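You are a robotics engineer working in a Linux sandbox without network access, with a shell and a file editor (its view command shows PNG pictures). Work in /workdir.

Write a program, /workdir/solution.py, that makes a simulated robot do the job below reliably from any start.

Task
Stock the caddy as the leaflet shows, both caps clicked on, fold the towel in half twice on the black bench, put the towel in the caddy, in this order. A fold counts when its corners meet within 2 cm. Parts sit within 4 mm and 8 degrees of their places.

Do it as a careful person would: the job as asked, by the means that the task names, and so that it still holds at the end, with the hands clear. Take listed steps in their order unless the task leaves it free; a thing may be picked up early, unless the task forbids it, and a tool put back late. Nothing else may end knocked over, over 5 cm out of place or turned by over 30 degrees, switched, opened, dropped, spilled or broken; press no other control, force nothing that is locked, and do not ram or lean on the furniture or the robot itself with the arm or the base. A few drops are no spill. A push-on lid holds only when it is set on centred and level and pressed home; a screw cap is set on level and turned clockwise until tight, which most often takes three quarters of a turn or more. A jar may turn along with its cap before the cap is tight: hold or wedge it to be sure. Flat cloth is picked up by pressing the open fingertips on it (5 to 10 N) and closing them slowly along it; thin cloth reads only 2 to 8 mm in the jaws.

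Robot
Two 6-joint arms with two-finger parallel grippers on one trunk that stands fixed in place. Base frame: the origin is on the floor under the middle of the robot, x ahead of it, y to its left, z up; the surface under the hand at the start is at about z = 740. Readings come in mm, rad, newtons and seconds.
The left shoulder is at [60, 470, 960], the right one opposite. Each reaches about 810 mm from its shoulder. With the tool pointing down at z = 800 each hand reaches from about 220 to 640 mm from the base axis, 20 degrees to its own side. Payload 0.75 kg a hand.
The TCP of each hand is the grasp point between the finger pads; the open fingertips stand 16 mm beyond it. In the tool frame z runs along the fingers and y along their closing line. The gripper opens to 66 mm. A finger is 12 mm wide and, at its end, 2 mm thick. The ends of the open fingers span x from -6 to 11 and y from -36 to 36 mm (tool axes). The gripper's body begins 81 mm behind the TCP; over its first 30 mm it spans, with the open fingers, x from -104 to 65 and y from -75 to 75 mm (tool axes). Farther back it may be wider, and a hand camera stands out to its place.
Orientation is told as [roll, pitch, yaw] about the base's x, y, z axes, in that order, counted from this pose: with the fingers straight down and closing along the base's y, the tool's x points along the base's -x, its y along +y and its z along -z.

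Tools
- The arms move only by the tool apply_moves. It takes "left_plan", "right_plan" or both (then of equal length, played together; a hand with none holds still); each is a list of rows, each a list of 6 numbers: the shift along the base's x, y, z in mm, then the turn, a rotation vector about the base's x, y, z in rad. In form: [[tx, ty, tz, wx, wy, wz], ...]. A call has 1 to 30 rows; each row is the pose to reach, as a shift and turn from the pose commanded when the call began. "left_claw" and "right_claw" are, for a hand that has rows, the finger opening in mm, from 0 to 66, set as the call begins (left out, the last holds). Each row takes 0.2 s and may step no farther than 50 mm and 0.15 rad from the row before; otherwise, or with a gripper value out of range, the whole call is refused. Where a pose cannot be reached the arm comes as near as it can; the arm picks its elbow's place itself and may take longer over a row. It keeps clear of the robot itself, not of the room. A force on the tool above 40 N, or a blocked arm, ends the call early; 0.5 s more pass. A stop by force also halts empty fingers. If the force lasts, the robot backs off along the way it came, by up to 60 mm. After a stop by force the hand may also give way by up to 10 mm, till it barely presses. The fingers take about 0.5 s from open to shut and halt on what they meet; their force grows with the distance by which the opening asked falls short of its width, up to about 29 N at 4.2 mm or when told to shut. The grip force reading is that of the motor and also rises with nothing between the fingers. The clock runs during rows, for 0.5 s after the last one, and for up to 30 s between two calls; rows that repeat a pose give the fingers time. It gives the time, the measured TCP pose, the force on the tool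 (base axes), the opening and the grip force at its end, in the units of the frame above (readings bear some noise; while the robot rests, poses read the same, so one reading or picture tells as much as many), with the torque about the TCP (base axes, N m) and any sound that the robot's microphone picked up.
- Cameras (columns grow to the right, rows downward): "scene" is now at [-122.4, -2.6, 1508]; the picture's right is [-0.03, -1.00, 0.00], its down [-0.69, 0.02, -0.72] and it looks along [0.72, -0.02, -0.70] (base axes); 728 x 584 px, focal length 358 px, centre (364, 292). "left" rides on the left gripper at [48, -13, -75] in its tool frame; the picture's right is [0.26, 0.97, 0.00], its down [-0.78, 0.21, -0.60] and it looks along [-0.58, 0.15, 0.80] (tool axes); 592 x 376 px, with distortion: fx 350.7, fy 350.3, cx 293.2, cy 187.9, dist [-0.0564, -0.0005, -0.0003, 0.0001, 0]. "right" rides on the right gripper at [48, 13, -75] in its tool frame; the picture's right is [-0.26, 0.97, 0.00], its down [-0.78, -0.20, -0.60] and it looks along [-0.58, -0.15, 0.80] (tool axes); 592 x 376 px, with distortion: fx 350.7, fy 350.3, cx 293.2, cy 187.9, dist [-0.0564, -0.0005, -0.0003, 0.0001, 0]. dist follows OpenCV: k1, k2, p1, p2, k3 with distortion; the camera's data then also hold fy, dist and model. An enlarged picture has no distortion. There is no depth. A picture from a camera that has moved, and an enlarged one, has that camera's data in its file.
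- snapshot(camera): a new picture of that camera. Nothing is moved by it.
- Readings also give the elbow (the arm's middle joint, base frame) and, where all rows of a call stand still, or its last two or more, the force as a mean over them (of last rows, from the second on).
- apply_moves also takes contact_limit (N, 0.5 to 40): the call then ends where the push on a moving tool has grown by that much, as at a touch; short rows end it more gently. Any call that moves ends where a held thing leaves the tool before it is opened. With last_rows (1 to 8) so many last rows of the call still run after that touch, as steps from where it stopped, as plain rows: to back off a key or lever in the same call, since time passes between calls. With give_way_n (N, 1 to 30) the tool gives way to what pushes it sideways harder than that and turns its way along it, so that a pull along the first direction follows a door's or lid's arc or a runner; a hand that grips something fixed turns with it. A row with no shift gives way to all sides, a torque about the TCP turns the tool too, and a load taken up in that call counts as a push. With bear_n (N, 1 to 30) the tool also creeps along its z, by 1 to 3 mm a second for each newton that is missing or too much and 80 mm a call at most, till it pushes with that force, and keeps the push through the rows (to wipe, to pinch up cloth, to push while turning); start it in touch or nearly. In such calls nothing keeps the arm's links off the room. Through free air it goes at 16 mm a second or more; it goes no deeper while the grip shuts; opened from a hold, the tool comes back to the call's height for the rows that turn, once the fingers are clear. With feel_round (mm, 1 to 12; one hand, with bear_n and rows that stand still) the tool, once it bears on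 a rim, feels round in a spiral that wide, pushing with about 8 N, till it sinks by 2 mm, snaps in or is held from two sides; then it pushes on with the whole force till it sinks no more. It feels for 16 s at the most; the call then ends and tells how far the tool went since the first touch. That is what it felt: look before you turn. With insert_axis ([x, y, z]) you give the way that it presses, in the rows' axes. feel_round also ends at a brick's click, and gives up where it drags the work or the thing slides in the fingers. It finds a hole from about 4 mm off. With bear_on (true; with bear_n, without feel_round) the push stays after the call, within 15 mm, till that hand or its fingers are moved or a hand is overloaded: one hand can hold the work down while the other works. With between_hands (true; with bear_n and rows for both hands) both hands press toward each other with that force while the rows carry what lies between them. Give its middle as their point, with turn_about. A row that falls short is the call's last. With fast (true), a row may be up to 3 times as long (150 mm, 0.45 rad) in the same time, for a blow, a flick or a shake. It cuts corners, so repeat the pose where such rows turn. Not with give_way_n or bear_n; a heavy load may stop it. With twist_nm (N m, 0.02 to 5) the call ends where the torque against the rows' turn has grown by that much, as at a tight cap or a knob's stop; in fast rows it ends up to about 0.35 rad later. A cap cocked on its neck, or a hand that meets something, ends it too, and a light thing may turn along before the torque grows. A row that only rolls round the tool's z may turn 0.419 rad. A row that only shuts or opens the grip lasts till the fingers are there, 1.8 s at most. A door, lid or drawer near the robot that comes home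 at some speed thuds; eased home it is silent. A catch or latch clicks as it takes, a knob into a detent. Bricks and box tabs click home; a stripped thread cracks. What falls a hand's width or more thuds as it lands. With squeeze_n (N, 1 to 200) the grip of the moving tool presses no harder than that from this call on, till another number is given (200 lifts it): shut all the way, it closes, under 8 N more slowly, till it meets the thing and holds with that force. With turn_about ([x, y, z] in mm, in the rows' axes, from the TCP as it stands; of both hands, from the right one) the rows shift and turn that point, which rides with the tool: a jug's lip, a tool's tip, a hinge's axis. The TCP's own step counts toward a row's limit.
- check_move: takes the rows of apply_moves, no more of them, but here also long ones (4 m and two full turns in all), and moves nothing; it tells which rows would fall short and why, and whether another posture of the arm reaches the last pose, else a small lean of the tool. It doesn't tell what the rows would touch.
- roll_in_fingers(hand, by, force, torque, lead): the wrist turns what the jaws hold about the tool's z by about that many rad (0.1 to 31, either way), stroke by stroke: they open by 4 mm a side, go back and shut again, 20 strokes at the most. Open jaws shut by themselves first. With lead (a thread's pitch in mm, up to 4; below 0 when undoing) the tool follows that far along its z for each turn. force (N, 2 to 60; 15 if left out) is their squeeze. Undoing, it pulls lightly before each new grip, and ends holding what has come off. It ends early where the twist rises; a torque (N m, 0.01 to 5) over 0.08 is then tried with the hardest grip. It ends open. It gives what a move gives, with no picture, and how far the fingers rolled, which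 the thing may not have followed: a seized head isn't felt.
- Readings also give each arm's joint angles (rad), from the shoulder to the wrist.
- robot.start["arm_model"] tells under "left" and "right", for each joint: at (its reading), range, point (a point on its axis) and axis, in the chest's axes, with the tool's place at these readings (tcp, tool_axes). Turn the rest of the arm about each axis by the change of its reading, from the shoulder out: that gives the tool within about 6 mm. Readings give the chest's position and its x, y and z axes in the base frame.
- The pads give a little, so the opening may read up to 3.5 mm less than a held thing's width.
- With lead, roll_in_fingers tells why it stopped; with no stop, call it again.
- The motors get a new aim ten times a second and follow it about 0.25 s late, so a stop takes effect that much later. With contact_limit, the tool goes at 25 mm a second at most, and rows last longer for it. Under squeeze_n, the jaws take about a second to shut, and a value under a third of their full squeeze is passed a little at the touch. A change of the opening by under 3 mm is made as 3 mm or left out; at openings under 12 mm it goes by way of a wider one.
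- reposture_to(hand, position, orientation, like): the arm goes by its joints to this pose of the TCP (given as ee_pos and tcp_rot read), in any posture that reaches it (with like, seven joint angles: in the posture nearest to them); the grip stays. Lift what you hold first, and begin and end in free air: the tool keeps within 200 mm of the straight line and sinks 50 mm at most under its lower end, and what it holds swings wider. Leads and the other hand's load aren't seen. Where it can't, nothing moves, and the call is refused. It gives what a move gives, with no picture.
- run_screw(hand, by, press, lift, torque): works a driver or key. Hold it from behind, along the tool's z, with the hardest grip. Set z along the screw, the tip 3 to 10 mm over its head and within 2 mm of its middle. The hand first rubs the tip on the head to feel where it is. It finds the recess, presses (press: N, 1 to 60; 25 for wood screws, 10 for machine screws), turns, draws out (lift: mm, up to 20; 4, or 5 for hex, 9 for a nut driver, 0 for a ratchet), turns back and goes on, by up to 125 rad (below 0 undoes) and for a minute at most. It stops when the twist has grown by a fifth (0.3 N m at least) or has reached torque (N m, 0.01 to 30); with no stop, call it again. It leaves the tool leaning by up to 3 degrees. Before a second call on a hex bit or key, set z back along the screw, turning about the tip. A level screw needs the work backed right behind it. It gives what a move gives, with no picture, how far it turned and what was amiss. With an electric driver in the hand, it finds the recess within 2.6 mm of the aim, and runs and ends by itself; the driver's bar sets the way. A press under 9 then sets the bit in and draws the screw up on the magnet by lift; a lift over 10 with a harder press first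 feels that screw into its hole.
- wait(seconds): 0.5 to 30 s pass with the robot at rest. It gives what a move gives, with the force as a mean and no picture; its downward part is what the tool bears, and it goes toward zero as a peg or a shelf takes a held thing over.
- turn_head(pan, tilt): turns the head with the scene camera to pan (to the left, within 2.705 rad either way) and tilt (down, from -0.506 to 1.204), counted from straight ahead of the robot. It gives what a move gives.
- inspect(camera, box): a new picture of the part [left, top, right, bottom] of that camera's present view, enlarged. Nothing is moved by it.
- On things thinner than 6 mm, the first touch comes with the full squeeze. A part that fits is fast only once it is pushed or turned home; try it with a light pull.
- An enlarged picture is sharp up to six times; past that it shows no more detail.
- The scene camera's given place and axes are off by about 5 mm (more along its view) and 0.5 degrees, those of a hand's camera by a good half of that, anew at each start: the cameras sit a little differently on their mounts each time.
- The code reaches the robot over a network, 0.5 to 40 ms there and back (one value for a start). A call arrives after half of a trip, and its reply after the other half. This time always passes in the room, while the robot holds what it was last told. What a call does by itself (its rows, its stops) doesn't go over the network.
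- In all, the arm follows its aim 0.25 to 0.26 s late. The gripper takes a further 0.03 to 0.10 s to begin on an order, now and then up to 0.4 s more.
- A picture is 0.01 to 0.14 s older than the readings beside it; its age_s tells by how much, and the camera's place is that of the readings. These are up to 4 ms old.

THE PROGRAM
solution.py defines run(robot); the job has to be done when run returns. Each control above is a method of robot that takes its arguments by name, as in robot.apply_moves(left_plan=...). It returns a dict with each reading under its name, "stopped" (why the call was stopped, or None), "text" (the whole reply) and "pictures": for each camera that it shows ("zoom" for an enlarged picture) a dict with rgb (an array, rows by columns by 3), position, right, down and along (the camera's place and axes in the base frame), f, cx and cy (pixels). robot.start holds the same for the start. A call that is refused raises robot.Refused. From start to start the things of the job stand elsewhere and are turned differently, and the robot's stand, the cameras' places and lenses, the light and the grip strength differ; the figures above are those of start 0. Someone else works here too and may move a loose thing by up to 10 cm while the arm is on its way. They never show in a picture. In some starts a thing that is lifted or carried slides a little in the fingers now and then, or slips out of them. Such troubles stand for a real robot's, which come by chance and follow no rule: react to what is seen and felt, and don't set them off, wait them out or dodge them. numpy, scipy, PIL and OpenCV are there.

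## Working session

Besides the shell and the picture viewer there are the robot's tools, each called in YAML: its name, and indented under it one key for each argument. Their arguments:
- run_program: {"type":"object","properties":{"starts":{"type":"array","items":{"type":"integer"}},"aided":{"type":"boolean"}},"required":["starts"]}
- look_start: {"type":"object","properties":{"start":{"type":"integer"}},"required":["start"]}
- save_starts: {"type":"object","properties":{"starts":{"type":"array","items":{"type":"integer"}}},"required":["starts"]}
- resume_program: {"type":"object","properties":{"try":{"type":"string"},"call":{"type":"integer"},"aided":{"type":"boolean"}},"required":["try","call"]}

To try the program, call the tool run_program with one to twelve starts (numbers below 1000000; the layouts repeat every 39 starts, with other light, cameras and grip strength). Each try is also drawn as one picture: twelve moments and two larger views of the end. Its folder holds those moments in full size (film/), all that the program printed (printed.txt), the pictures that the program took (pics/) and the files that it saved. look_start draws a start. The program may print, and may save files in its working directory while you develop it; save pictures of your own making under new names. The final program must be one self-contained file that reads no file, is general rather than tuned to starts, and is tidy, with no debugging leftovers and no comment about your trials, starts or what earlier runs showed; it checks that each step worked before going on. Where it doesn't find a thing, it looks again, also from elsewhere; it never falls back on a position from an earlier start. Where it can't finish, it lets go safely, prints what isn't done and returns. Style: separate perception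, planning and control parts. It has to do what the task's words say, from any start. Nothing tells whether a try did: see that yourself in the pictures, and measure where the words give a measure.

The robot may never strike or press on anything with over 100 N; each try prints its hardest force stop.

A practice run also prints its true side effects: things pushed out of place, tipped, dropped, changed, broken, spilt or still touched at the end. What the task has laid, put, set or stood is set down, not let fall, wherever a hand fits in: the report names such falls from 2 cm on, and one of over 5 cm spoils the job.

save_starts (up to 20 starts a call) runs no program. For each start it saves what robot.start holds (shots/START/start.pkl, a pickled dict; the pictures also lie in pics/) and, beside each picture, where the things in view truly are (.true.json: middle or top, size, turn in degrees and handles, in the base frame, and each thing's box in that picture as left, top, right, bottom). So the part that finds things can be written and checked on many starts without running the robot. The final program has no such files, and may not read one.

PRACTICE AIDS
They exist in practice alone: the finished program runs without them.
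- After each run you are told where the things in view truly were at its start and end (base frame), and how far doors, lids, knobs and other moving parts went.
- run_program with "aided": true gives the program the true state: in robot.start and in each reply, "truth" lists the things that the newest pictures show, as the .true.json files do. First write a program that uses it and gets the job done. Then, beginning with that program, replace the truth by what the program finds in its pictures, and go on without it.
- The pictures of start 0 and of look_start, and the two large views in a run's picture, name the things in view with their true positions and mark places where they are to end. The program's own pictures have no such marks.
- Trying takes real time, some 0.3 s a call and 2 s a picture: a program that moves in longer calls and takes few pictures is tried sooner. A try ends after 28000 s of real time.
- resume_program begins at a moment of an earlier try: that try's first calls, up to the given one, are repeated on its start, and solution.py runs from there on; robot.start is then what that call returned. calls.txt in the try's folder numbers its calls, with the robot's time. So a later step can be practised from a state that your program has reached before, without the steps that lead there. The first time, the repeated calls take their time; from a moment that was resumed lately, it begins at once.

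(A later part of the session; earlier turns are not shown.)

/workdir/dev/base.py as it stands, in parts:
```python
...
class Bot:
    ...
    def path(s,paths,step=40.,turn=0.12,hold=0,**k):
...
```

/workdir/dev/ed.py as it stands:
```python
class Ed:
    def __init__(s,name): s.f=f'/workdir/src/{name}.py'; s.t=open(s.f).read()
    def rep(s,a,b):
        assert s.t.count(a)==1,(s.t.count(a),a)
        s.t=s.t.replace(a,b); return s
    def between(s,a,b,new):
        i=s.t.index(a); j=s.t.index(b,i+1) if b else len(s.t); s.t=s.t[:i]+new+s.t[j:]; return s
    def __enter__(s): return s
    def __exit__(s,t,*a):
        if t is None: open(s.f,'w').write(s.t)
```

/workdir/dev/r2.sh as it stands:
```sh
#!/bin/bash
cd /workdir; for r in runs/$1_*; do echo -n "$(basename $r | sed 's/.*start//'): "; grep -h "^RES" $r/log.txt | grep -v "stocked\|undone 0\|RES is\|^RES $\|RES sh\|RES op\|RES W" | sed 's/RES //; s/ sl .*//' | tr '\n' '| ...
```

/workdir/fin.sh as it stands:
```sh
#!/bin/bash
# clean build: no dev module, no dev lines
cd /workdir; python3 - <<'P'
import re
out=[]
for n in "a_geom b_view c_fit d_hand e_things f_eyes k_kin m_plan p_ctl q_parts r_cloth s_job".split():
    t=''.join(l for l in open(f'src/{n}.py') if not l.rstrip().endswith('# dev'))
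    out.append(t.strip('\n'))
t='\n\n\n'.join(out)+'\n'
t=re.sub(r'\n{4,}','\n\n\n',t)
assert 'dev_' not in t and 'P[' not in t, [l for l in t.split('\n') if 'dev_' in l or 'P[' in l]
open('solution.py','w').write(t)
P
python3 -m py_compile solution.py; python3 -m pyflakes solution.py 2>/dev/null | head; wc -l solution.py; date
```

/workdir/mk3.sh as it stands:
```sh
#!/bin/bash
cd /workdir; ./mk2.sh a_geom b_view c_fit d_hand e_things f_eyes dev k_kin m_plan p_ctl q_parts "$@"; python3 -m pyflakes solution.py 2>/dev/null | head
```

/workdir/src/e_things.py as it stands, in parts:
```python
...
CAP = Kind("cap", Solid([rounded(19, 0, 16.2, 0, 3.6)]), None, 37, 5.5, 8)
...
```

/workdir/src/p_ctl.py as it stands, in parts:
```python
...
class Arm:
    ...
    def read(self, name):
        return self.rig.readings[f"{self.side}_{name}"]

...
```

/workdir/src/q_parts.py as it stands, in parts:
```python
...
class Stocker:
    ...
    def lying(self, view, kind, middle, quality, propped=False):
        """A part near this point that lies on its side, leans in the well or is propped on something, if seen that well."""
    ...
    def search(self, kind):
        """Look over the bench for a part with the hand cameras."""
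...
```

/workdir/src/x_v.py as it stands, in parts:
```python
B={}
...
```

```bash
cd /workdir && sed -n '/^class Towel/,$p' src/e_things.py; cat > dev/ridge.py <<'P'
import glob,re,ast,sys,numpy as np
V=lambda l,k=0: np.array(ast.literal_eval(re.findall(r'(\[[-\d., ]*\])',l)[k]))
rows=[]
for f in sorted(sum([glob.glob(f'/workdir/runs/{n}*/log.txt') for n in sys.argv[1:]],[])):
    L=open(f).read().split('\n'); cur=None
    for i,l in enumerate(L):
        if l.startswith('towel') and 'true [[' in l: C=np.array(ast.literal_eval(l.split('true ')[1]))
        if l.startswith('RES sh'): hem=[V(x) for x in L[i-2:i]]; C0=C
        if l.startswith('pressed') and l.count('[')==2:
            pos=lambda x:[np.array(ast.literal_eval(re.search(s+r' (\[.*?\])',x)[1])) for s in 'LR']
            cur=(pos(L[i-1]),pos(L[i+1]),hem,C0,L[i+2])
        if l.startswith('RES F1') and cur:
            p0,p1,hem,C0,o=cur
            for k,(a,b,c,d) in enumerate(((0,3,1,2),(1,2,0,3))):
                near=hem[k][0]<C0[:,0].mean(); A,B=(C0[a],C0[c]) if near else (C0[b],C0[d])
                hx=np.interp(hem[k][1],*zip(*sorted([(A[1],A[0]),(B[1],B[0])]))) if min(A[1],B[1])<hem[k][1]<max(A[1],B[1]) else A[0]
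                M,N=(C0[a]+C0[b])/2,(C0[c]+C0[d])/2; mx=M[0]+(N[0]-M[0])*16/402
                rows.append((f.split('/')[-2][:3],k,near,p0[k][0]-(hem[k][0]-hx)-mx,p1[k][0]-p0[k][0],V(l,k)[0],f.split('/')[-2]))
for k in (0,1):
    for near in (True,False):
        for runs in (('068','069','070','071','072','073'),('075','077','079','080','081')):
            a=np.array([r[3:6] for r in rows if r[1]==k and r[2]==near and r[0] in runs and abs(r[5])<20]).reshape(-1,3)
            if len(a)>2: print('LR'[k],'near' if near else 'far',runs[0],len(a),'off',a[:,0].mean().round(1),a[:,0].std().round(1),'drift',a[:,1].mean().round(1),a[:,1].std().round(1),'F1',a[:,2].mean().round(1),a[:,2].std().round(1),'slope',np.polyfit(a[:,0],a[:,2],1)[0].round(2))
print([(r[6],r[1],r[3].round(1),r[4].round(1),r[5]) for r in rows if abs(r[5])>=20])
P
python3 dev/ridge.py 068 069 07
```

```text
class Towel:
    """The outline of the towel, lying so many layers thick."""

    def __init__(self, view, layers=1, base=BENCH):
        pixels = largest_outline(towel_tint(view) > 0.5)
        if pixels is None:
            raise Failure("the towel is not to be seen")
        self.top = base + layers * TOWEL_THICKNESS
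        outline = view.at_level(pixels, self.top)
        outward = np.cross(np.roll(outline, -6, 0) - np.roll(outline, 6, 0), UP)
        outward *= np.sign(((outline - outline.mean(0)) * outward).sum())
        facing = ((view.eye - outline) * outward).sum(1) > 0
        outline[facing] = view.at_level(pixels[facing], base + 1.5)
        self.outline = outline * [1, 1, 0] + self.top * UP
        self.sighted = in_plain_sight(view, pixels)
        self.polygon = np.float32(self.outline[:, :2])
        self.area = cv2.contourArea(self.polygon)
        middle, lengthwise, self.length, self.width = enclosing_box(self.outline)
        self.middle = at_height(middle, self.top)
        self.left = max([lengthwise, -lengthwise, np.cross(UP, lengthwise), np.cross(lengthwise, UP)], key=lambda v: v[1])
        self.ahead = np.cross(self.left, UP)

    def corner(self, ahead, left):
        """The corner that lies farthest that way; each sign is 1 or -1."""
        return self.outline[np.argmax(self.outline @ (ahead * self.ahead + left * self.left))]

    def midway(self, a, b):
        """The point halfway along a short edge, from its near corner to its far one, and its direction there.

        Where the robot's stand hides the near corner, the way is measured from the far one.
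        """
        first, last = (int(np.linalg.norm(self.outline - corner, axis=1).argmin()) for corner in (a, b))
        ring, count = np.roll(self.outline, -first, 0), (last - first) % len(self.outline)
        run = ring[:count + 1] if count < len(ring) / 2 else np.roll(ring, -1, 0)[count - 1:][::-1]
        run = run[np.linspace(0, len(run) - 1, 9).astype(int)]
        marks = np.r_[0, np.cumsum(np.linalg.norm(np.diff(run, axis=0), axis=1))]
        whole = TOWEL_WIDTH if a[0] < STAND_SHADOW else marks[-1]
        before, middle, after = (vec(*(np.interp(share * whole, marks + whole - marks[-1], column) for column in run.T))
                                 for share in (0.25, 0.5, 0.75))
        return middle, unit(after - before)

    def depth(self, point, bridged=False):
        """How far inside the outline a point lies, below 0 outside; bridged leaves out the notches that parts make."""
        polygon = cv2.convexHull(self.polygon) if bridged else self.polygon
        return cv2.pointPolygonTest(polygon, (float(point[0]), float(point[1])), True)

    def edge(self, point, way, half_width=10.0, span=40.0):
        """Where the line that runs this way through a point near the edge crosses it."""
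        offsets = self.outline - point
        near = self.sighted & (np.abs(offsets @ np.cross(UP, way)) < half_width) & (np.abs(offsets @ way) < span)
        if near.sum() < 4:
            raise Failure("the towel's edge is not where it should be")
        return at_height(point + np.median(offsets[near] @ way) * way, self.top)


L near 068 42 off 0.3 2.2 drift 1.1 1.4 F1 6.5 3.1 slope -0.09
L near 075 15 off 2.6 4.0 drift 0.9 1.7 F1 5.2 3.0 slope 0.21
L far 068 6 off -4.9 2.5 drift 0.9 1.2 F1 7.5 1.6 slope 0.44
L far 075 3 off -3.6 0.6 drift 0.7 0.6 F1 2.0 1.6 slope -2.48
R near 068 42 off 4.2 2.1 drift 1.1 1.6 F1 1.1 2.6 slope -0.03
R near 075 15 off 6.2 1.8 drift 1.1 1.3 F1 1.5 2.9 slope 0.78
R far 068 6 off -0.3 1.5 drift 0.1 1.0 F1 0.8 2.8 slope 0.94
R far 075 3 off -3.4 7.2 drift 3.1 0.2 F1 2.3 1.9 slope -0.26
[('077_start2001', 0, np.float64(-2.4), np.float64(4.9), np.float64(31.0)), ('077_start2019', 1, np.float64(5.7), np.float64(4.2), np.float64(-31.0))]
```

```bash
cd /workdir && grep -n "RIDGE_AHEAD" bak/v2/r_cloth.py | head -3; python3 - <<'P'
import sys; sys.path.insert(0,'dev')
from ed import Ed
with Ed('r_cloth') as e:
    e.rep('{"left": 2.3, "right": 0.3}','{"left": 1.5, "right": -2.5}')
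    e.rep('(stray @ ahead - 0.5) * ahead','(stray @ ahead + 1.5) * ahead')
    e.rep('(way.reach + 9) * left','(way.reach + 7.5) * left')
P
./mk3.sh r_cloth x_v s_job; cat > dev/r3.sh <<'P'
#!/bin/bash
cd /workdir; dev/r2.sh $1; for r in runs/$1_*; do echo -n "$(basename $r | sed 's/.*start//'):"; grep -h "^CAP \(felt\|end\)" $r/log.txt | sed 's/CAP felt.*/f/; s/CAP end True/T/; s/CAP end False/F/' | tr -d '\n'; echo -n ' '; done; echo; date
P
chmod +x dev/r3.sh
```

```text
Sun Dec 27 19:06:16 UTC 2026
```

run_program:
  starts: [2001,29,2021,2022,2023,2024,2025,2026,2027,2028,2029,2030]
  aided: true

```text
start 2001: the program ran to its end; ended at 507 s after 468 calls; force stops 0; side effects: none; picture: runs/079_start2001/film.png
truly, at the start (base frame, mm): round brush middle [458.0, 405.0, 768.0], turned 3.0 degrees; red tape roll middle [364.0, 427.0, 749.0], turned -58.0 degrees; blue tape roll middle [367.0, 337.0, 749.0], turned -120.0 degrees; waste bag roll middle [699.0, 206.0, 770.0], turned 132.0 degrees; peg cap middle [619.0, 348.0, 748.0], turned -80.0 degrees; peg cap middle [559.0, 253.0, 748.0], turned -177.0 degrees; towel middle [540.0, -32.0, 743.0], its own corners [[376.0, 168.0, 743.0], [398.0, -233.0, 743.0], [695.0, -226.0, 743.0], [673.0, 175.0, 743.0]], 100% lying open; black bench top [614.0, -30.0, 740.0], turned 0.0 degrees; caddy top [460.0, -375.0, 744.0], turned -90.0 degrees; caddy middle [498.0, -375.0, 790.0], turned -90.0 degrees
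truly, at the end (base frame, mm): round brush middle [623.0, -304.0, 780.0], turned -75.0 degrees; red tape roll middle [622.0, -379.0, 779.0], turned -143.0 degrees; blue tape roll middle [623.0, -379.0, 798.0], turned 167.0 degrees; waste bag roll middle [621.0, -449.0, 800.0], turned 57.0 degrees; peg cap middle [622.0, -379.0, 818.0], turned -160.0 degrees; peg cap middle [622.0, -449.0, 840.0], turned 107.0 degrees; towel middle [446.0, -393.0, 759.0], its own corners [[374.0, -312.0, 765.0], [365.0, -312.0, 747.0], [366.0, -307.0, 752.0], [368.0, -305.0, 759.0]], 24% lying open; black bench top [614.0, -30.0, 740.0], turned 0.0 degrees; caddy top [460.0, -375.0, 744.0], turned -90.0 degrees; caddy middle [498.0, -375.0, 790.0], turned -90.0 degrees
The caddy is stocked and the folded towel lies in it.

start 29: the program ran to its end; ended at 526 s after 491 calls; force stops 0; side effects: none; picture: runs/079_start29/film.png
truly, at the start (base frame, mm): round brush middle [705.0, 365.0, 768.0], turned -7.0 degrees; red tape roll middle [392.0, 317.0, 749.0], turned -15.0 degrees; blue tape roll middle [491.0, 342.0, 749.0], turned 130.0 degrees; waste bag roll middle [706.0, 205.0, 770.0], turned 45.0 degrees; peg cap middle [445.0, 459.0, 748.0], turned -48.0 degrees; peg cap middle [409.0, 246.0, 748.0], turned 16.0 degrees; towel middle [528.0, -31.0, 743.0], its own corners [[379.0, 180.0, 743.0], [374.0, -222.0, 743.0], [670.0, -236.0, 743.0], [676.0, 166.0, 743.0]], 100% lying open; black bench top [664.0, -30.0, 740.0], turned 0.0 degrees; caddy top [510.0, -375.0, 744.0], turned -90.0 degrees
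truly, at the end (base frame, mm): round brush middle [671.0, -304.0, 780.0], turned -85.0 degrees; red tape roll middle [673.0, -380.0, 779.0], turned -89.0 degrees; blue tape roll middle [673.0, -379.0, 798.0], turned 51.0 degrees; waste bag roll middle [672.0, -448.0, 800.0], turned -34.0 degrees; peg cap middle [672.0, -449.0, 840.0], turned -149.0 degrees; peg cap middle [672.0, -379.0, 818.0], turned -47.0 degrees; towel middle [513.0, -395.0, 759.0], its own corners [[431.0, -320.0, 765.0], [434.0, -321.0, 747.0], [430.0, -307.0, 750.0], [426.0, -313.0, 759.0]], 25% lying open; black bench top [664.0, -30.0, 740.0], turned 0.0 degrees; caddy top [510.0, -375.0, 744.0], turned -90.0 degrees; caddy middle [548.0, -375.0, 790.0], turned -90.0 degrees
The caddy is stocked and the folded towel lies in it.

start 2021: the program ran to its end; ended at 515 s after 479 calls; force stops 1, the hardest at 40 N; side effects: none; picture: runs/079_start2021/film.png
truly, at the start (base frame, mm): round brush middle [355.0, 300.0, 768.0], turned -177.0 degrees; red tape roll middle [240.0, 232.0, 749.0], turned 104.0 degrees; blue tape roll middle [441.0, 380.0, 749.0], turned 118.0 degrees; waste bag roll middle [404.0, 223.0, 770.0], turned 135.0 degrees; peg cap middle [359.0, 405.0, 748.0], turned -56.0 degrees; peg cap middle [583.0, 207.0, 748.0], turned -145.0 degrees; towel middle [393.0, -95.0, 743.0], its own corners [[240.0, 113.0, 743.0], [242.0, -289.0, 743.0], [539.0, -297.0, 743.0], [537.0, 105.0, 743.0]], 100% lying open; black bench top [514.0, -80.0, 740.0], turned 0.0 degrees; caddy top [360.0, -425.0, 744.0], turned -90.0 degrees
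truly, at the end (base frame, mm): round brush middle [520.0, -353.0, 780.0], turned 95.0 degrees; red tape roll middle [523.0, -428.0, 779.0], turned 7.0 degrees; blue tape roll middle [523.0, -429.0, 798.0], turned 6.0 degrees; waste bag roll middle [522.0, -498.0, 800.0], turned 37.0 degrees; peg cap middle [522.0, -499.0, 840.0], turned -177.0 degrees; peg cap middle [522.0, -429.0, 818.0], turned 118.0 degrees; towel middle [361.0, -432.0, 757.0], its own corners [[285.0, -358.0, 765.0], [289.0, -344.0, 747.0], [284.0, -334.0, 752.0], [283.0, -343.0, 760.0]], 27% lying open; black bench top [514.0, -80.0, 740.0], turned 0.0 degrees; caddy top [360.0, -425.0, 744.0], turned -90.0 degrees; caddy middle [398.0, -425.0, 790.0], turned -90.0 degrees
The caddy is stocked and the folded towel lies in it.

start 2022: the program ran to its end; ended at 502 s after 471 calls; force stops 0; side effects: none; picture: runs/079_start2022/film.png
truly, at the start (base frame, mm): round brush middle [547.0, 324.0, 768.0], turned -30.0 degrees; red tape roll middle [457.0, 328.0, 749.0], turned 52.0 degrees; blue tape roll middle [458.0, 230.0, 749.0], turned 93.0 degrees; waste bag roll middle [285.0, 375.0, 770.0], turned -94.0 degrees; peg cap middle [377.0, 254.0, 748.0], turned -42.0 degrees; peg cap middle [537.0, 445.0, 748.0], turned -96.0 degrees; towel middle [406.0, -43.0, 743.0], its own corners [[260.0, 170.0, 743.0], [249.0, -232.0, 743.0], [546.0, -249.0, 743.0], [556.0, 152.0, 743.0]], 100% lying open; black bench top [564.0, -30.0, 740.0], turned 0.0 degrees; caddy top [410.0, -375.0, 744.0], turned -90.0 degrees; caddy middle [448.0, -375.0, 790.0], turned -90.0 degrees
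truly, at the end (base frame, mm): round brush middle [570.0, -304.0, 780.0], turned -122.0 degrees; red tape roll middle [573.0, -378.0, 779.0], turned -46.0 degrees; blue tape roll middle [573.0, -379.0, 798.0], turned 9.0 degrees; waste bag roll middle [572.0, -449.0, 800.0], turned 161.0 degrees; peg cap middle [572.0, -379.0, 818.0], turned -123.0 degrees; peg cap middle [572.0, -449.0, 840.0], turned 144.0 degrees; towel middle [398.0, -390.0, 758.0], its own corners [[319.0, -313.0, 765.0], [330.0, -303.0, 747.0], [327.0, -299.0, 753.0], [315.0, -298.0, 759.0]], 26% lying open; black bench top [564.0, -30.0, 740.0], turned 0.0 degrees; caddy top [410.0, -375.0, 744.0], turned -90.0 degrees; caddy middle [448.0, -375.0, 790.0], turned -90.0 degrees
The caddy is stocked and the folded towel lies in it.

start 2023: the program ran to its end; ended at 517 s after 463 calls; force stops 0; side effects: none; picture: runs/079_start2023/film.png
truly, at the start (base frame, mm): round brush middle [500.0, 294.0, 768.0], turned 30.0 degrees; red tape roll middle [638.0, 403.0, 749.0], turned 145.0 degrees; blue tape roll middle [360.0, 279.0, 749.0], turned 98.0 degrees; waste bag roll middle [434.0, 408.0, 770.0], turned -30.0 degrees; peg cap middle [473.0, 209.0, 748.0], turned -77.0 degrees; peg cap middle [618.0, 276.0, 748.0], turned 118.0 degrees; towel middle [468.0, -17.0, 743.0], its own corners [[326.0, 199.0, 743.0], [307.0, -203.0, 743.0], [604.0, -226.0, 743.0], [622.0, 175.0, 743.0]], 100% lying open; black bench top [614.0, -30.0, 740.0], turned 0.0 degrees; caddy top [460.0, -375.0, 744.0], turned -90.0 degrees; caddy middle [498.0, -375.0, 790.0], turned -90.0 degrees
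truly, at the end (base frame, mm): round brush middle [621.0, -303.0, 780.0], turned -43.0 degrees; red tape roll middle [623.0, -379.0, 779.0], turned 49.0 degrees; blue tape roll middle [623.0, -379.0, 798.0], turned 31.0 degrees; waste bag roll middle [622.0, -449.0, 800.0], turned -128.0 degrees; peg cap middle [622.0, -449.0, 840.0], turned -107.0 degrees; peg cap middle [622.0, -379.0, 818.0], turned 37.0 degrees; towel middle [446.0, -392.0, 759.0], its own corners [[371.0, -314.0, 769.0], [370.0, -308.0, 747.0], [365.0, -306.0, 753.0], [362.0, -304.0, 759.0]], 26% lying open; black bench top [614.0, -30.0, 740.0], turned 0.0 degrees; caddy top [460.0, -375.0, 744.0], turned -90.0 degrees; caddy middle [498.0, -375.0, 790.0], turned -90.0 degrees
The caddy is stocked and the folded towel lies in it.

start 2024: the program ran to its end; ended at 538 s after 486 calls; force stops 0; side effects: none; picture: runs/079_start2024/film.png
truly, at the start (base frame, mm): round brush middle [440.0, 243.0, 768.0], turned 170.0 degrees; red tape roll middle [451.0, 503.0, 749.0], turned -115.0 degrees; blue tape roll middle [672.0, 306.0, 749.0], turned 110.0 degrees; waste bag roll middle [494.0, 333.0, 770.0], turned 121.0 degrees; peg cap middle [352.0, 290.0, 748.0], turned 1.0 degrees; peg cap middle [697.0, 161.0, 748.0], turned -103.0 degrees; towel middle [529.0, 14.0, 743.0], its own corners [[370.0, 218.0, 743.0], [383.0, -184.0, 743.0], [680.0, -184.0, 743.0], [667.0, 218.0, 743.0]], 100% lying open; black bench top [614.0, -30.0, 740.0], turned 0.0 degrees; caddy top [460.0, -375.0, 744.0], turned -90.0 degrees; caddy middle [498.0, -375.0, 790.0], turned -90.0 degrees
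truly, at the end (base frame, mm): round brush middle [621.0, -304.0, 780.0], turned 118.0 degrees; red tape roll middle [623.0, -378.0, 779.0], turned 149.0 degrees; blue tape roll middle [623.0, -379.0, 798.0], turned 37.0 degrees; waste bag roll middle [622.0, -449.0, 800.0], turned 42.0 degrees; peg cap middle [622.0, -449.0, 840.0], turned -63.0 degrees; peg cap middle [622.0, -379.0, 818.0], turned 179.0 degrees; towel middle [452.0, -382.0, 757.0], its own corners [[383.0, -291.0, 767.0], [380.0, -299.0, 747.0], [380.0, -289.0, 752.0], [377.0, -280.0, 759.0]], 27% lying open; black bench top [614.0, -30.0, 740.0], turned 0.0 degrees; caddy top [460.0, -375.0, 744.0], turned -90.0 degrees; caddy middle [498.0, -375.0, 790.0], turned -90.0 degrees
Setback: the red tape is not where it was
The caddy is stocked and the folded towel lies in it.

start 2025: the program ran to its end; ended at 511 s after 474 calls; force stops 0; side effects: none; picture: runs/079_start2025/film.png
truly, at the start (base frame, mm): round brush middle [288.0, 407.0, 768.0], turned -9.0 degrees; red tape roll middle [334.0, 327.0, 749.0], turned -116.0 degrees; blue tape roll middle [329.0, 232.0, 749.0], turned -76.0 degrees; waste bag roll middle [440.0, 351.0, 770.0], turned 137.0 degrees; peg cap middle [672.0, 186.0, 748.0], turned 80.0 degrees; peg cap middle [258.0, 285.0, 748.0], turned -100.0 degrees; towel middle [375.0, -35.0, 743.0], its own corners [[216.0, 169.0, 743.0], [229.0, -233.0, 743.0], [526.0, -233.0, 743.0], [513.0, 169.0, 743.0]], 100% lying open; black bench top [514.0, -30.0, 740.0], turned 0.0 degrees; caddy top [360.0, -375.0, 744.0], turned -90.0 degrees
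truly, at the end (base frame, mm): round brush middle [522.0, -304.0, 780.0], turned -106.0 degrees; red tape roll middle [523.0, -378.0, 779.0], turned 151.0 degrees; blue tape roll middle [523.0, -379.0, 798.0], turned -156.0 degrees; waste bag roll middle [522.0, -449.0, 800.0], turned 23.0 degrees; peg cap middle [522.0, -449.0, 840.0], turned -25.0 degrees; peg cap middle [522.0, -379.0, 818.0], turned -178.0 degrees; towel middle [358.0, -389.0, 758.0], its own corners [[283.0, -303.0, 767.0], [284.0, -312.0, 747.0], [279.0, -298.0, 750.0], [278.0, -296.0, 759.0]], 26% lying open; black bench top [514.0, -30.0, 740.0], turned 0.0 degrees; caddy top [360.0, -375.0, 744.0], turned -90.0 degrees; caddy middle [398.0, -375.0, 790.0], turned -90.0 degrees; leaflet middle [715.0, -346.0, 873.0], turned -90.0 degrees
truly, parts that move: mailer tuck flap turns from 90 (shut) to 0 (open) degrees: -0 at the start, -0 to -0 on the way, -0 at the end
The caddy is stocked and the folded towel lies in it.

start 2026: the program ran to its end; ended at 496 s after 453 calls; force stops 0; side effects: none; picture: runs/079_start2026/film.png
truly, at the start (base frame, mm): round brush middle [358.0, 423.0, 768.0], turned 113.0 degrees; red tape roll middle [572.0, 416.0, 749.0], turned 31.0 degrees; blue tape roll middle [478.0, 237.0, 749.0], turned -101.0 degrees; waste bag roll middle [501.0, 487.0, 770.0], turned -97.0 degrees; peg cap middle [356.0, 302.0, 748.0], turned 112.0 degrees; peg cap middle [563.0, 286.0, 748.0], turned -41.0 degrees; towel middle [516.0, -44.0, 743.0], its own corners [[365.0, 166.0, 743.0], [363.0, -236.0, 743.0], [660.0, -247.0, 743.0], [662.0, 154.0, 743.0]], 100% lying open; black bench top [614.0, -30.0, 740.0], turned 0.0 degrees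; caddy top [460.0, -375.0, 744.0], turned -90.0 degrees
truly, at the end (base frame, mm): round brush middle [620.0, -303.0, 780.0], turned 31.0 degrees; red tape roll middle [622.0, -378.0, 779.0], turned -60.0 degrees; blue tape roll middle [623.0, -379.0, 798.0], turned -169.0 degrees; waste bag roll middle [622.0, -449.0, 800.0], turned 158.0 degrees; peg cap middle [622.0, -379.0, 818.0], turned 45.0 degrees; peg cap middle [622.0, -449.0, 840.0], turned -126.0 degrees; towel middle [448.0, -392.0, 759.0], its own corners [[372.0, -316.0, 765.0], [371.0, -308.0, 747.0], [366.0, -304.0, 753.0], [367.0, -304.0, 759.0]], 25% lying open; black bench top [614.0, -30.0, 740.0], turned 0.0 degrees; caddy top [460.0, -375.0, 744.0], turned -90.0 degrees; caddy middle [498.0, -375.0, 790.0], turned -90.0 degrees
The caddy is stocked and the folded towel lies in it.

start 2027: the program ran to its end; ended at 561 s after 519 calls; force stops 0; side effects: none; picture: runs/079_start2027/film.png
truly, at the start (base frame, mm): round brush middle [323.0, 252.0, 768.0], turned 32.0 degrees; red tape roll middle [356.0, 358.0, 749.0], turned 57.0 degrees; blue tape roll middle [456.0, 348.0, 749.0], turned -45.0 degrees; waste bag roll middle [408.0, 265.0, 770.0], turned 152.0 degrees; peg cap middle [475.0, 168.0, 748.0], turned 14.0 degrees; peg cap middle [553.0, 228.0, 748.0], turned 79.0 degrees; towel middle [419.0, -76.0, 743.0], its own corners [[248.0, 118.0, 743.0], [285.0, -282.0, 743.0], [582.0, -264.0, 743.0], [544.0, 136.0, 743.0]], 100% lying open; black bench top [564.0, -80.0, 740.0], turned 0.0 degrees; caddy top [410.0, -425.0, 744.0], turned -90.0 degrees; caddy middle [448.0, -425.0, 790.0], turned -90.0 degrees
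truly, at the end (base frame, mm): round brush middle [571.0, -353.0, 780.0], turned -49.0 degrees; red tape roll middle [573.0, -430.0, 779.0], turned -42.0 degrees; blue tape roll middle [573.0, -430.0, 798.0], turned -149.0 degrees; waste bag roll middle [573.0, -499.0, 800.0], turned 57.0 degrees; peg cap middle [572.0, -499.0, 840.0], turned -78.0 degrees; peg cap middle [572.0, -429.0, 818.0], turned -17.0 degrees; towel middle [407.0, -432.0, 758.0], its own corners [[326.0, -353.0, 767.0], [327.0, -360.0, 747.0], [323.0, -346.0, 750.0], [320.0, -347.0, 759.0]], 26% lying open; black bench top [564.0, -80.0, 740.0], turned 0.0 degrees; caddy top [410.0, -425.0, 744.0], turned -90.0 degrees; caddy middle [448.0, -425.0, 790.0], turned -90.0 degrees
Setback: the brush moved away from the fingers
The caddy is stocked and the folded towel lies in it.

start 2028: the program ran to its end; ended at 547 s after 501 calls; force stops 0; side effects: none; picture: runs/079_start2028/film.png
truly, at the start (base frame, mm): round brush middle [511.0, 266.0, 768.0], turned -21.0 degrees; red tape roll middle [463.0, 371.0, 749.0], turned 154.0 degrees; blue tape roll middle [693.0, 206.0, 749.0], turned 159.0 degrees; waste bag roll middle [708.0, 277.0, 770.0], turned 23.0 degrees; peg cap middle [420.0, 268.0, 748.0], turned 67.0 degrees; peg cap middle [341.0, 217.0, 748.0], turned -77.0 degrees; towel middle [488.0, -34.0, 743.0], its own corners [[324.0, 166.0, 743.0], [346.0, -235.0, 743.0], [643.0, -228.0, 743.0], [621.0, 173.0, 743.0]], 100% lying open; black bench top [614.0, -30.0, 740.0], turned 0.0 degrees; caddy top [460.0, -375.0, 744.0], turned -90.0 degrees; caddy middle [498.0, -375.0, 790.0], turned -90.0 degrees
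truly, at the end (base frame, mm): round brush middle [621.0, -303.0, 780.0], turned -90.0 degrees; red tape roll middle [623.0, -380.0, 779.0], turned 69.0 degrees; blue tape roll middle [623.0, -379.0, 798.0], turned 60.0 degrees; waste bag roll middle [622.0, -449.0, 800.0], turned -67.0 degrees; peg cap middle [622.0, -379.0, 818.0], turned -3.0 degrees; peg cap middle [622.0, -449.0, 840.0], turned -141.0 degrees; towel middle [458.0, -389.0, 759.0], its own corners [[383.0, -303.0, 767.0], [383.0, -311.0, 747.0], [383.0, -301.0, 752.0], [378.0, -296.0, 759.0]], 25% lying open; black bench top [614.0, -30.0, 740.0], turned 0.0 degrees; caddy top [460.0, -375.0, 744.0], turned -90.0 degrees; caddy middle [498.0, -375.0, 790.0], turned -90.0 degrees
The caddy is stocked and the folded towel lies in it.

start 2029: the program ran to its end; ended at 513 s after 474 calls; force stops 0; side effects: none; picture: runs/079_start2029/film.png
truly, at the start (base frame, mm): round brush middle [244.0, 275.0, 768.0], turned 168.0 degrees; red tape roll middle [540.0, 407.0, 749.0], turned -113.0 degrees; blue tape roll middle [335.0, 242.0, 749.0], turned -109.0 degrees; waste bag roll middle [310.0, 405.0, 770.0], turned 28.0 degrees; peg cap middle [614.0, 235.0, 748.0], turned -56.0 degrees; peg cap middle [620.0, 350.0, 748.0], turned 21.0 degrees; towel middle [419.0, -24.0, 743.0], its own corners [[274.0, 190.0, 743.0], [261.0, -212.0, 743.0], [557.0, -231.0, 743.0], [571.0, 170.0, 743.0]], 100% lying open; black bench top [514.0, -30.0, 740.0], turned 0.0 degrees; caddy top [360.0, -375.0, 744.0], turned -90.0 degrees; caddy middle [398.0, -375.0, 790.0], turned -90.0 degrees
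truly, at the end (base frame, mm): round brush middle [521.0, -304.0, 780.0], turned 78.0 degrees; red tape roll middle [523.0, -379.0, 779.0], turned 144.0 degrees; blue tape roll middle [523.0, -379.0, 798.0], turned 180.0 degrees; waste bag roll middle [522.0, -449.0, 800.0], turned -77.0 degrees; peg cap middle [522.0, -449.0, 840.0], turned -153.0 degrees; peg cap middle [522.0, -379.0, 818.0], turned -79.0 degrees; towel middle [353.0, -387.0, 758.0], its own corners [[275.0, -306.0, 767.0], [276.0, -313.0, 747.0], [272.0, -301.0, 751.0], [268.0, -300.0, 760.0]], 26% lying open; black bench top [514.0, -30.0, 740.0], turned 0.0 degrees; caddy top [360.0, -375.0, 744.0], turned -90.0 degrees; caddy middle [398.0, -375.0, 790.0], turned -90.0 degrees; leaflet middle [713.0, -358.0, 873.0], turned -93.0 degrees
The caddy is stocked and the folded towel lies in it.

start 2030: the program ran to its end; ended at 529 s after 450 calls; force stops 0; side effects: none; picture: runs/079_start2030/film.png
truly, at the start (base frame, mm): round brush middle [382.0, 295.0, 768.0], turned -23.0 degrees; red tape roll middle [591.0, 273.0, 749.0], turned -155.0 degrees; blue tape roll middle [672.0, 181.0, 749.0], turned -140.0 degrees; waste bag roll middle [428.0, 358.0, 770.0], turned 84.0 degrees; peg cap middle [426.0, 180.0, 748.0], turned -177.0 degrees; peg cap middle [278.0, 208.0, 748.0], turned 72.0 degrees; towel middle [439.0, -71.0, 743.0], its own corners [[287.0, 138.0, 743.0], [288.0, -265.0, 743.0], [585.0, -274.0, 743.0], [584.0, 129.0, 743.0]], 100% lying open; black bench top [564.0, -80.0, 740.0], turned 0.0 degrees; caddy top [410.0, -425.0, 744.0], turned -90.0 degrees
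truly, at the end (base frame, mm): round brush middle [571.0, -354.0, 780.0], turned -100.0 degrees; red tape roll middle [574.0, -429.0, 779.0], turned 113.0 degrees; blue tape roll middle [574.0, -430.0, 798.0], turned 133.0 degrees; waste bag roll middle [572.0, -499.0, 800.0], turned -31.0 degrees; peg cap middle [573.0, -429.0, 818.0], turned 105.0 degrees; peg cap middle [573.0, -499.0, 840.0], turned 0.0 degrees; towel middle [405.0, -437.0, 758.0], its own corners [[331.0, -358.0, 767.0], [334.0, -348.0, 747.0], [332.0, -339.0, 752.0], [326.0, -347.0, 760.0]], 27% lying open; black bench top [564.0, -80.0, 740.0], turned 0.0 degrees; caddy top [411.0, -426.0, 744.0], turned -90.0 degrees; caddy middle [448.0, -425.0, 790.0], turned -90.0 degrees
The caddy is stocked and the folded towel lies in it.
```

```bash
cd /workdir && dev/r3.sh 079
```

```text
2001: RES|F1 [5,-12] [-4,-11]|2 14 [[-12,0],[-3,-11],[-7,-11]]|3 9 [[-9,-0],[-1,-5],[-3,-7]]|
2021: RES|F1 [6,-10] [5,-10]|2 13 [[-3,0],[6,-9],[1,-12]]|3 24 [[4,14],[5,-10],[6,-1]]|
2022: RES|F1 [7,-12] [2,-11]|2 20 [[7,-2],[2,-12],[10,-17]]|3 16 [[11,10],[3,-4],[15,-5]]|
2023: RES|F1 [13,-11] [1,-10]|2 16 [[-5,0],[2,-10],[5,-12]]|3 13 [[-1,6],[5,-2],[8,-4]]|
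2024: RES|FAIL 91 the red tape is not where it was|F1 [8,-11] [0,-11]|2 19 [[-8,-7],[0,-10],[-1,-19]]|3 19 [[-3,-8],[0,-10],[3,-19]]|
2025: RES|F1 [7,-14] [4,-13]|2 17 [[-1,-5],[5,-12],[6,-16]]|3 17 [[1,-9],[5,-14],[6,-16]]|
2026: RES|F1 [7,-9] [2,-11]|2 12 [[-4,0],[2,-10],[1,-11]]|3 13 [[-1,8],[5,-4],[4,-4]]|
2027: RES|FAIL 33 the brush moved away from the fingers|F1 [7,-13] [3,-13]|2 16 [[-2,-5],[3,-13],[3,-16]]|3 15 [[1,-7],[4,-14],[7,-13]]|
2028: RES|F1 [7,-13] [-2,-13]|2 18 [[-4,-8],[-3,-13],[0,-18]]|3 16 [[0,-8],[0,-10],[5,-15]]|
2029: RES|F1 [8,-13] [1,-12]|2 17 [[-3,-6],[2,-12],[3,-17]]|3 15 [[1,-7],[4,-12],[8,-13]]|
2030: RES|F1 [7,-13] [2,-12]|2 15 [[-1,-3],[4,-13],[5,-14]]|3 19 [[3,10],[2,-9],[8,-1]]|
29: RES|F1 [6,-13] [2,-13]|2 13 [[-1,-3],[3,-13],[5,-11]]|3 15 [[3,-1],[4,-14],[8,-8]]|
2001:TfT 2021:TT 2022:fTT 2023:TT 2024:fTT 2025:TT 2026:TT 2027:TT 2028:fTT 2029:fTT 2030:fTT 29:fTT 
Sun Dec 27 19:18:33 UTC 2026
```

```bash
cd /workdir && ./fin.sh && cp solution.py final_v2.py && mkdir -p bak/v4 && cp src/*.py bak/v4/; cat > dev/st2.py <<'P'
import sys,re,glob,ast,numpy as np
rows=[]
for n in sys.argv[1:]:
    for r in sorted(glob.glob(f'/workdir/runs/{n}_*')):
        L=open(r+'/log.txt').read().split('\n'); d={'r':r.split('/')[-1].replace('start',''),'v':''}
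        for i,l in enumerate(L):
            if l.startswith('VARIANT'): d['v']=L[i+1][4:]
            m=re.match(r'RES (2|W|3) (\d+) (.*)',l)
            if m: d[m[1]]=np.array(ast.literal_eval(m[3])); d['s'+m[1]]=int(m[2])
            if l.startswith('pressed') and l.count('[')==1:
                c=[x for x in L[i+1:i+5] if x.startswith(' #')]; d['op']=[float(re.findall(r' op ([\d.]+)',x)[0]) for x in c[:3]]; d['st']=ast.literal_eval(l[8:]); d['x']=ast.literal_eval(re.search(r'[LR] (\[.*?\])',c[0])[1]); d['x0']=ast.literal_eval(re.search(r'[LR] (\[.*?\])',L[i-1])[1])
        if '3' in d and 'W' in d and d['s2']<26: rows.append(d)
f=lambda a:' '.join(f'{int(round(x)):3d}' for x in np.ravel(a))
print('run | F2 y top,2nd,3rd | W y | end y | end x | spread | op | stray | pos | close move')
for d in sorted(rows,key=lambda d:(d['v'],d['3'][0,1])): print(f"{d['r']:8s} {d['v'][:12]}|{f(d['2'][:,1])} |{f(d['W'][:,1])} |{f(d['3'][:,1])} |{f(d['3'][:,0])} | {d['s3']} |{f(d['op'][:2])} {d['op'][2]:4.1f} |{f(d['st'])} | {f(d['x0'][:2])} |{f(np.subtract(d['x'],d['x0']))}")
P
python3 dev/st2.py 073 075 077 079; grep -n "stopped" runs/079_start2021/log.txt | cut -c1-260
```

```text
2193 solution.py
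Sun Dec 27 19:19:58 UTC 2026
run | F2 y top,2nd,3rd | W y | end y | end x | spread | op | stray | pos | close move
075_2005 | -7 -14 -16 | -1 -14 -14 |-19 -15 -20 |-11   7  -4 | 22 | 36  12 10.4 |  1   1  -2 | 390   1 |  9  27   1
073_26   | -8 -15 -19 | -5 -14 -18 |-15 -14 -18 | -1   3   7 | 19 | 36  11  9.6 |  2   3  -3 | 420  -8 | 10  32   1
075_2004 |  7  -6  -3 | 10  -5  -2 |-10 -13 -13 |  0   1   2 | 13 | 27  16 14.2 |  1   2  -9 | 389  -8 |  8  27   0
079_2025 | -5 -12 -16 | -1 -12 -15 | -9 -14 -16 |  1   5   6 | 17 | 38  12  8.7 |  0   0  -7 | 404 -14 |  7  28   1
079_2024 | -7 -10 -19 | -3 -10 -19 | -8 -10 -19 | -3   0   3 | 19 | 49   9  8.8 |  1  -1 -11 | 401 -36 |  6  22  -2
079_2028 | -8 -13 -18 | -5 -12 -17 | -8 -10 -15 |  0   0   5 | 16 | 46  12  8.3 |  0   0  -9 | 414 -34 | 10  27  -1
079_2027 | -5 -13 -16 | -2 -13 -15 | -7 -14 -13 |  1   4   7 | 15 | 29  16 14.9 | -1  -1  -6 | 412 -16 | 10  28  -1
079_2029 | -6 -12 -17 | -4 -12 -17 | -7 -12 -13 |  1   4   8 | 15 | 52  20 14.4 | -1   1  -8 | 416 -22 | 12  22  -1
073_36   | -4 -13 -13 |  0 -13 -13 | -5 -13 -12 | -4  -1   1 | 13 | 41  17 13.1 |  1   2  -7 | 424 -22 | 10  30   0
077_1004 |  0 -11  -8 |  2 -10  -6 | -1 -12  -8 |  0   1  -2 | 12 | 48  14  9.2 |  0   0  -7 | 425 -16 |  7  26   0
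077_2016 |  2 -14 -11 |  6 -14 -10 | -1 -17 -14 | -1   0   1 | 17 | 41  10  9.2 |  0   1 -11 | 410  -3 | 12  24  -4
079_29   | -3 -13 -11 |  2 -13 -10 | -1 -14  -8 |  3   4   8 | 15 | 40  14  9.0 |  1   0  -6 | 435 -15 | 10  25   1
077_29   |  0 -11 -10 |  5 -10  -9 |  0 -12 -10 | -4   3   1 | 14 | 48  15  9.1 |  1   0  -6 | 438 -13 | 10  24  -1
079_2001 |  0 -11 -11 |  5 -10  -8 |  0  -5  -7 | -9  -1  -3 | 9 | 44  12 10.5 |  1   2 -11 | 393 -20 |  9  20  -3
073_29   |  3  -9  -6 |  4 -10  -6 |  1 -12  -8 |  3   5  -1 | 13 | 41   9  9.0 |  0  -1  -7 | 426  -7 |  9  28   0
073_18   |  0 -10 -12 |  6  -8  -8 |  2 -15 -12 | -9  -2  -8 | 18 | 33   9  9.0 |  2  -1 -13 | 419 -26 | 14  25  -5
073_28   |  6  -9  -5 |  8  -9  -2 |  3 -10  -5 | -5   0 -11 | 14 | 53  10  9.0 |  0   0 -11 | 404   7 |  8  20  -2
073_6    |  2 -11 -10 |  6 -11  -8 |  3 -10  -9 |-10   1  -4 | 17 | 38  14 10.5 |  1  -1  -9 | 450 -18 |  9  25  -1
073_35   |  3  -9 -10 |  7  -9  -9 |  4  -5  -6 | -5   3   1 | 12 | 44  14 10.2 |  0  -1 -11 | 401 -21 | 10  22  -4
073_32   |  0 -12 -16 |  4 -12 -14 |  5 -12  -8 | -2   9   5 | 20 | 31  14 10.8 |  1  -1  -9 | 412 -31 | 12  25  -1
073_9    |  1 -12 -10 |  6 -11  -9 |  5 -11  -7 | -8  -1  -4 | 17 | 38  11  9.9 |  0  -1 -11 | 423 -12 | 11  26  -3
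075_2010 | -3 -12 -12 |  1 -12 -11 |  6 -11  -5 | -6  -2  -1 | 17 | 48  10  9.1 | -1   2  -8 | 411 -18 | 11  23  -2
079_2023 |  0 -10 -12 |  4  -9 -11 |  6  -2  -4 | -1   5   8 | 13 | 41  11  9.3 |  2   2 -10 | 409 -28 | 11  24  -3
073_12   |  0 -11  -7 |  4 -11  -7 |  7 -11  -3 |  0   3   5 | 18 | 44  10  8.9 |  1   0 -11 | 418 -24 |  9  23  -2
073_21   |  0 -11 -11 |  5 -11 -10 |  7 -11  -5 |-10  -2  -5 | 20 | 50  13  9.4 |  0   0  -8 | 426 -24 |  8  23  -2
073_3    |  2  -8 -10 |  4  -8 -10 |  7  -3  -4 |  4   1   9 | 12 | 49  12 10.1 | -1  -2  -8 | 391   0 | 10  24  -2
075_2006 |  2 -10  -9 |  7 -10  -8 |  7 -10  -6 | -9  -2  -6 | 18 | 52  11  9.8 | -2   0 -11 | 419  -8 |  7  22  -2
075_2009 |  0 -13 -14 |  4 -13 -13 |  7  -9  -4 | -3   4   3 | 17 | 49  12  9.8 |  0   0  -9 | 414 -24 |  7  23  -2
077_2006 | -3 -10 -13 |  3 -10 -10 |  7 -11  -6 | -8   0  -5 | 20 | 51  12  9.2 |  2  -2 -11 | 418  -1 |  9  22  -2
075_2008 | -2 -11 -12 |  2 -12 -12 |  8 -12  -5 |  3   5   8 | 20 | 44  12  8.8 |  1   3  -6 | 418 -12 | 10  27  -1
077_2017 |  4 -10  -6 |  6  -9  -3 |  8  -8  -2 | -4  -1  -6 | 16 | 38  10  9.5 |  0  -1 -11 | 408 -26 |  8  24  -2
079_2026 |  0 -10 -11 |  4 -10  -9 |  8  -4  -4 | -1   5   4 | 13 | 49  13  9.8 |  1   0  -8 | 408 -16 | 10  24  -1
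077_2014 |  4  -9  -8 |  6  -9  -8 |  9  -8  -4 | -2   1   0 | 17 | 44  13 10.4 | -2  -1  -9 | 402 -29 |  9  23  -2
075_2000 |  1 -10  -8 |  2 -11  -8 | 10  -6   1 |  3   2   3 | 16 | 46   9  8.7 |  1   2  -9 | 413 -16 |  9  26  -2
079_2022 | -2 -12 -17 |  0 -12 -18 | 10  -4  -5 | 11   3  15 | 16 | 34  17 15.0 |  2   3  -8 | 411 -27 | 11  24  -2
079_2030 | -3 -13 -14 |  1 -12 -13 | 10  -9  -1 |  3   2   8 | 19 | 50  12 10.0 |  2   3  -8 | 415 -22 |  9  23  -2
077_2007 |  2 -10  -9 |  5 -10  -8 | 11  -8  -2 | -1  -2   0 | 19 | 45  12  9.0 |  0  -2 -13 | 421 -31 | 12  19  -4
077_2020 |  2 -10 -10 |  5 -11 -10 | 13  -6  -1 | -2   3   1 | 20 | 41  12  9.1 | -1  -1  -9 | 411 -16 |  7  27  -2
079_2021 |  0  -9 -12 |  3 -10 -11 | 14 -10  -1 |  4   5   6 | 24 | 44  12  8.9 | -1   0  -9 | 401  -6 |  9  27  -2
075_2007 |  3 -10 -11 |  5 -10  -9 | 17  -5   1 |  5   4   2 | 22 | 35  12  9.6 | -1  -2 -13 | 407 -32 |  7  25  -5
457: # 314 302.9 apply R [524.4, -499.0, 854.8] F [-0.9, -0.5, 1.4] op 36.6 {'bear_n': 16, 'insert_axis': [0.0, 0.0, -1.0], 'feel_round': 2} ['the right tool went since the first touch: [0.2, -0.2, -0.9]', 'heard: snap', 'stopped in row 4 (right hand): it sank
545: # 373 359.8 apply R [522.8, -430.2, 832.4] F [0.6, 0.1, 1.8] op 36.6 {'bear_n': 16, 'insert_axis': [0.0, 0.0, -1.0], 'feel_round': 2} ['the right tool went since the first touch: [-0.2, -0.4, -1.0]', 'heard: snap', 'stopped in row 4 (right hand): it sank 
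577: # 397 384.1 apply L [389.4, 89.4, 757.9] F [-0.9, 0.5, 1.8] op 4.4 R [386.4, -283.6, 759.8] F [2.1, 0.0, 1.3] op 8.1 {'squeeze_n': 6, 'bear_n': 3.0, 'insert_axis': [0.0, 0.0, -1.0], 'left_claw': 0.0, 'right_claw': 0.0} ['stopped in row 1 (left hand): the 
```

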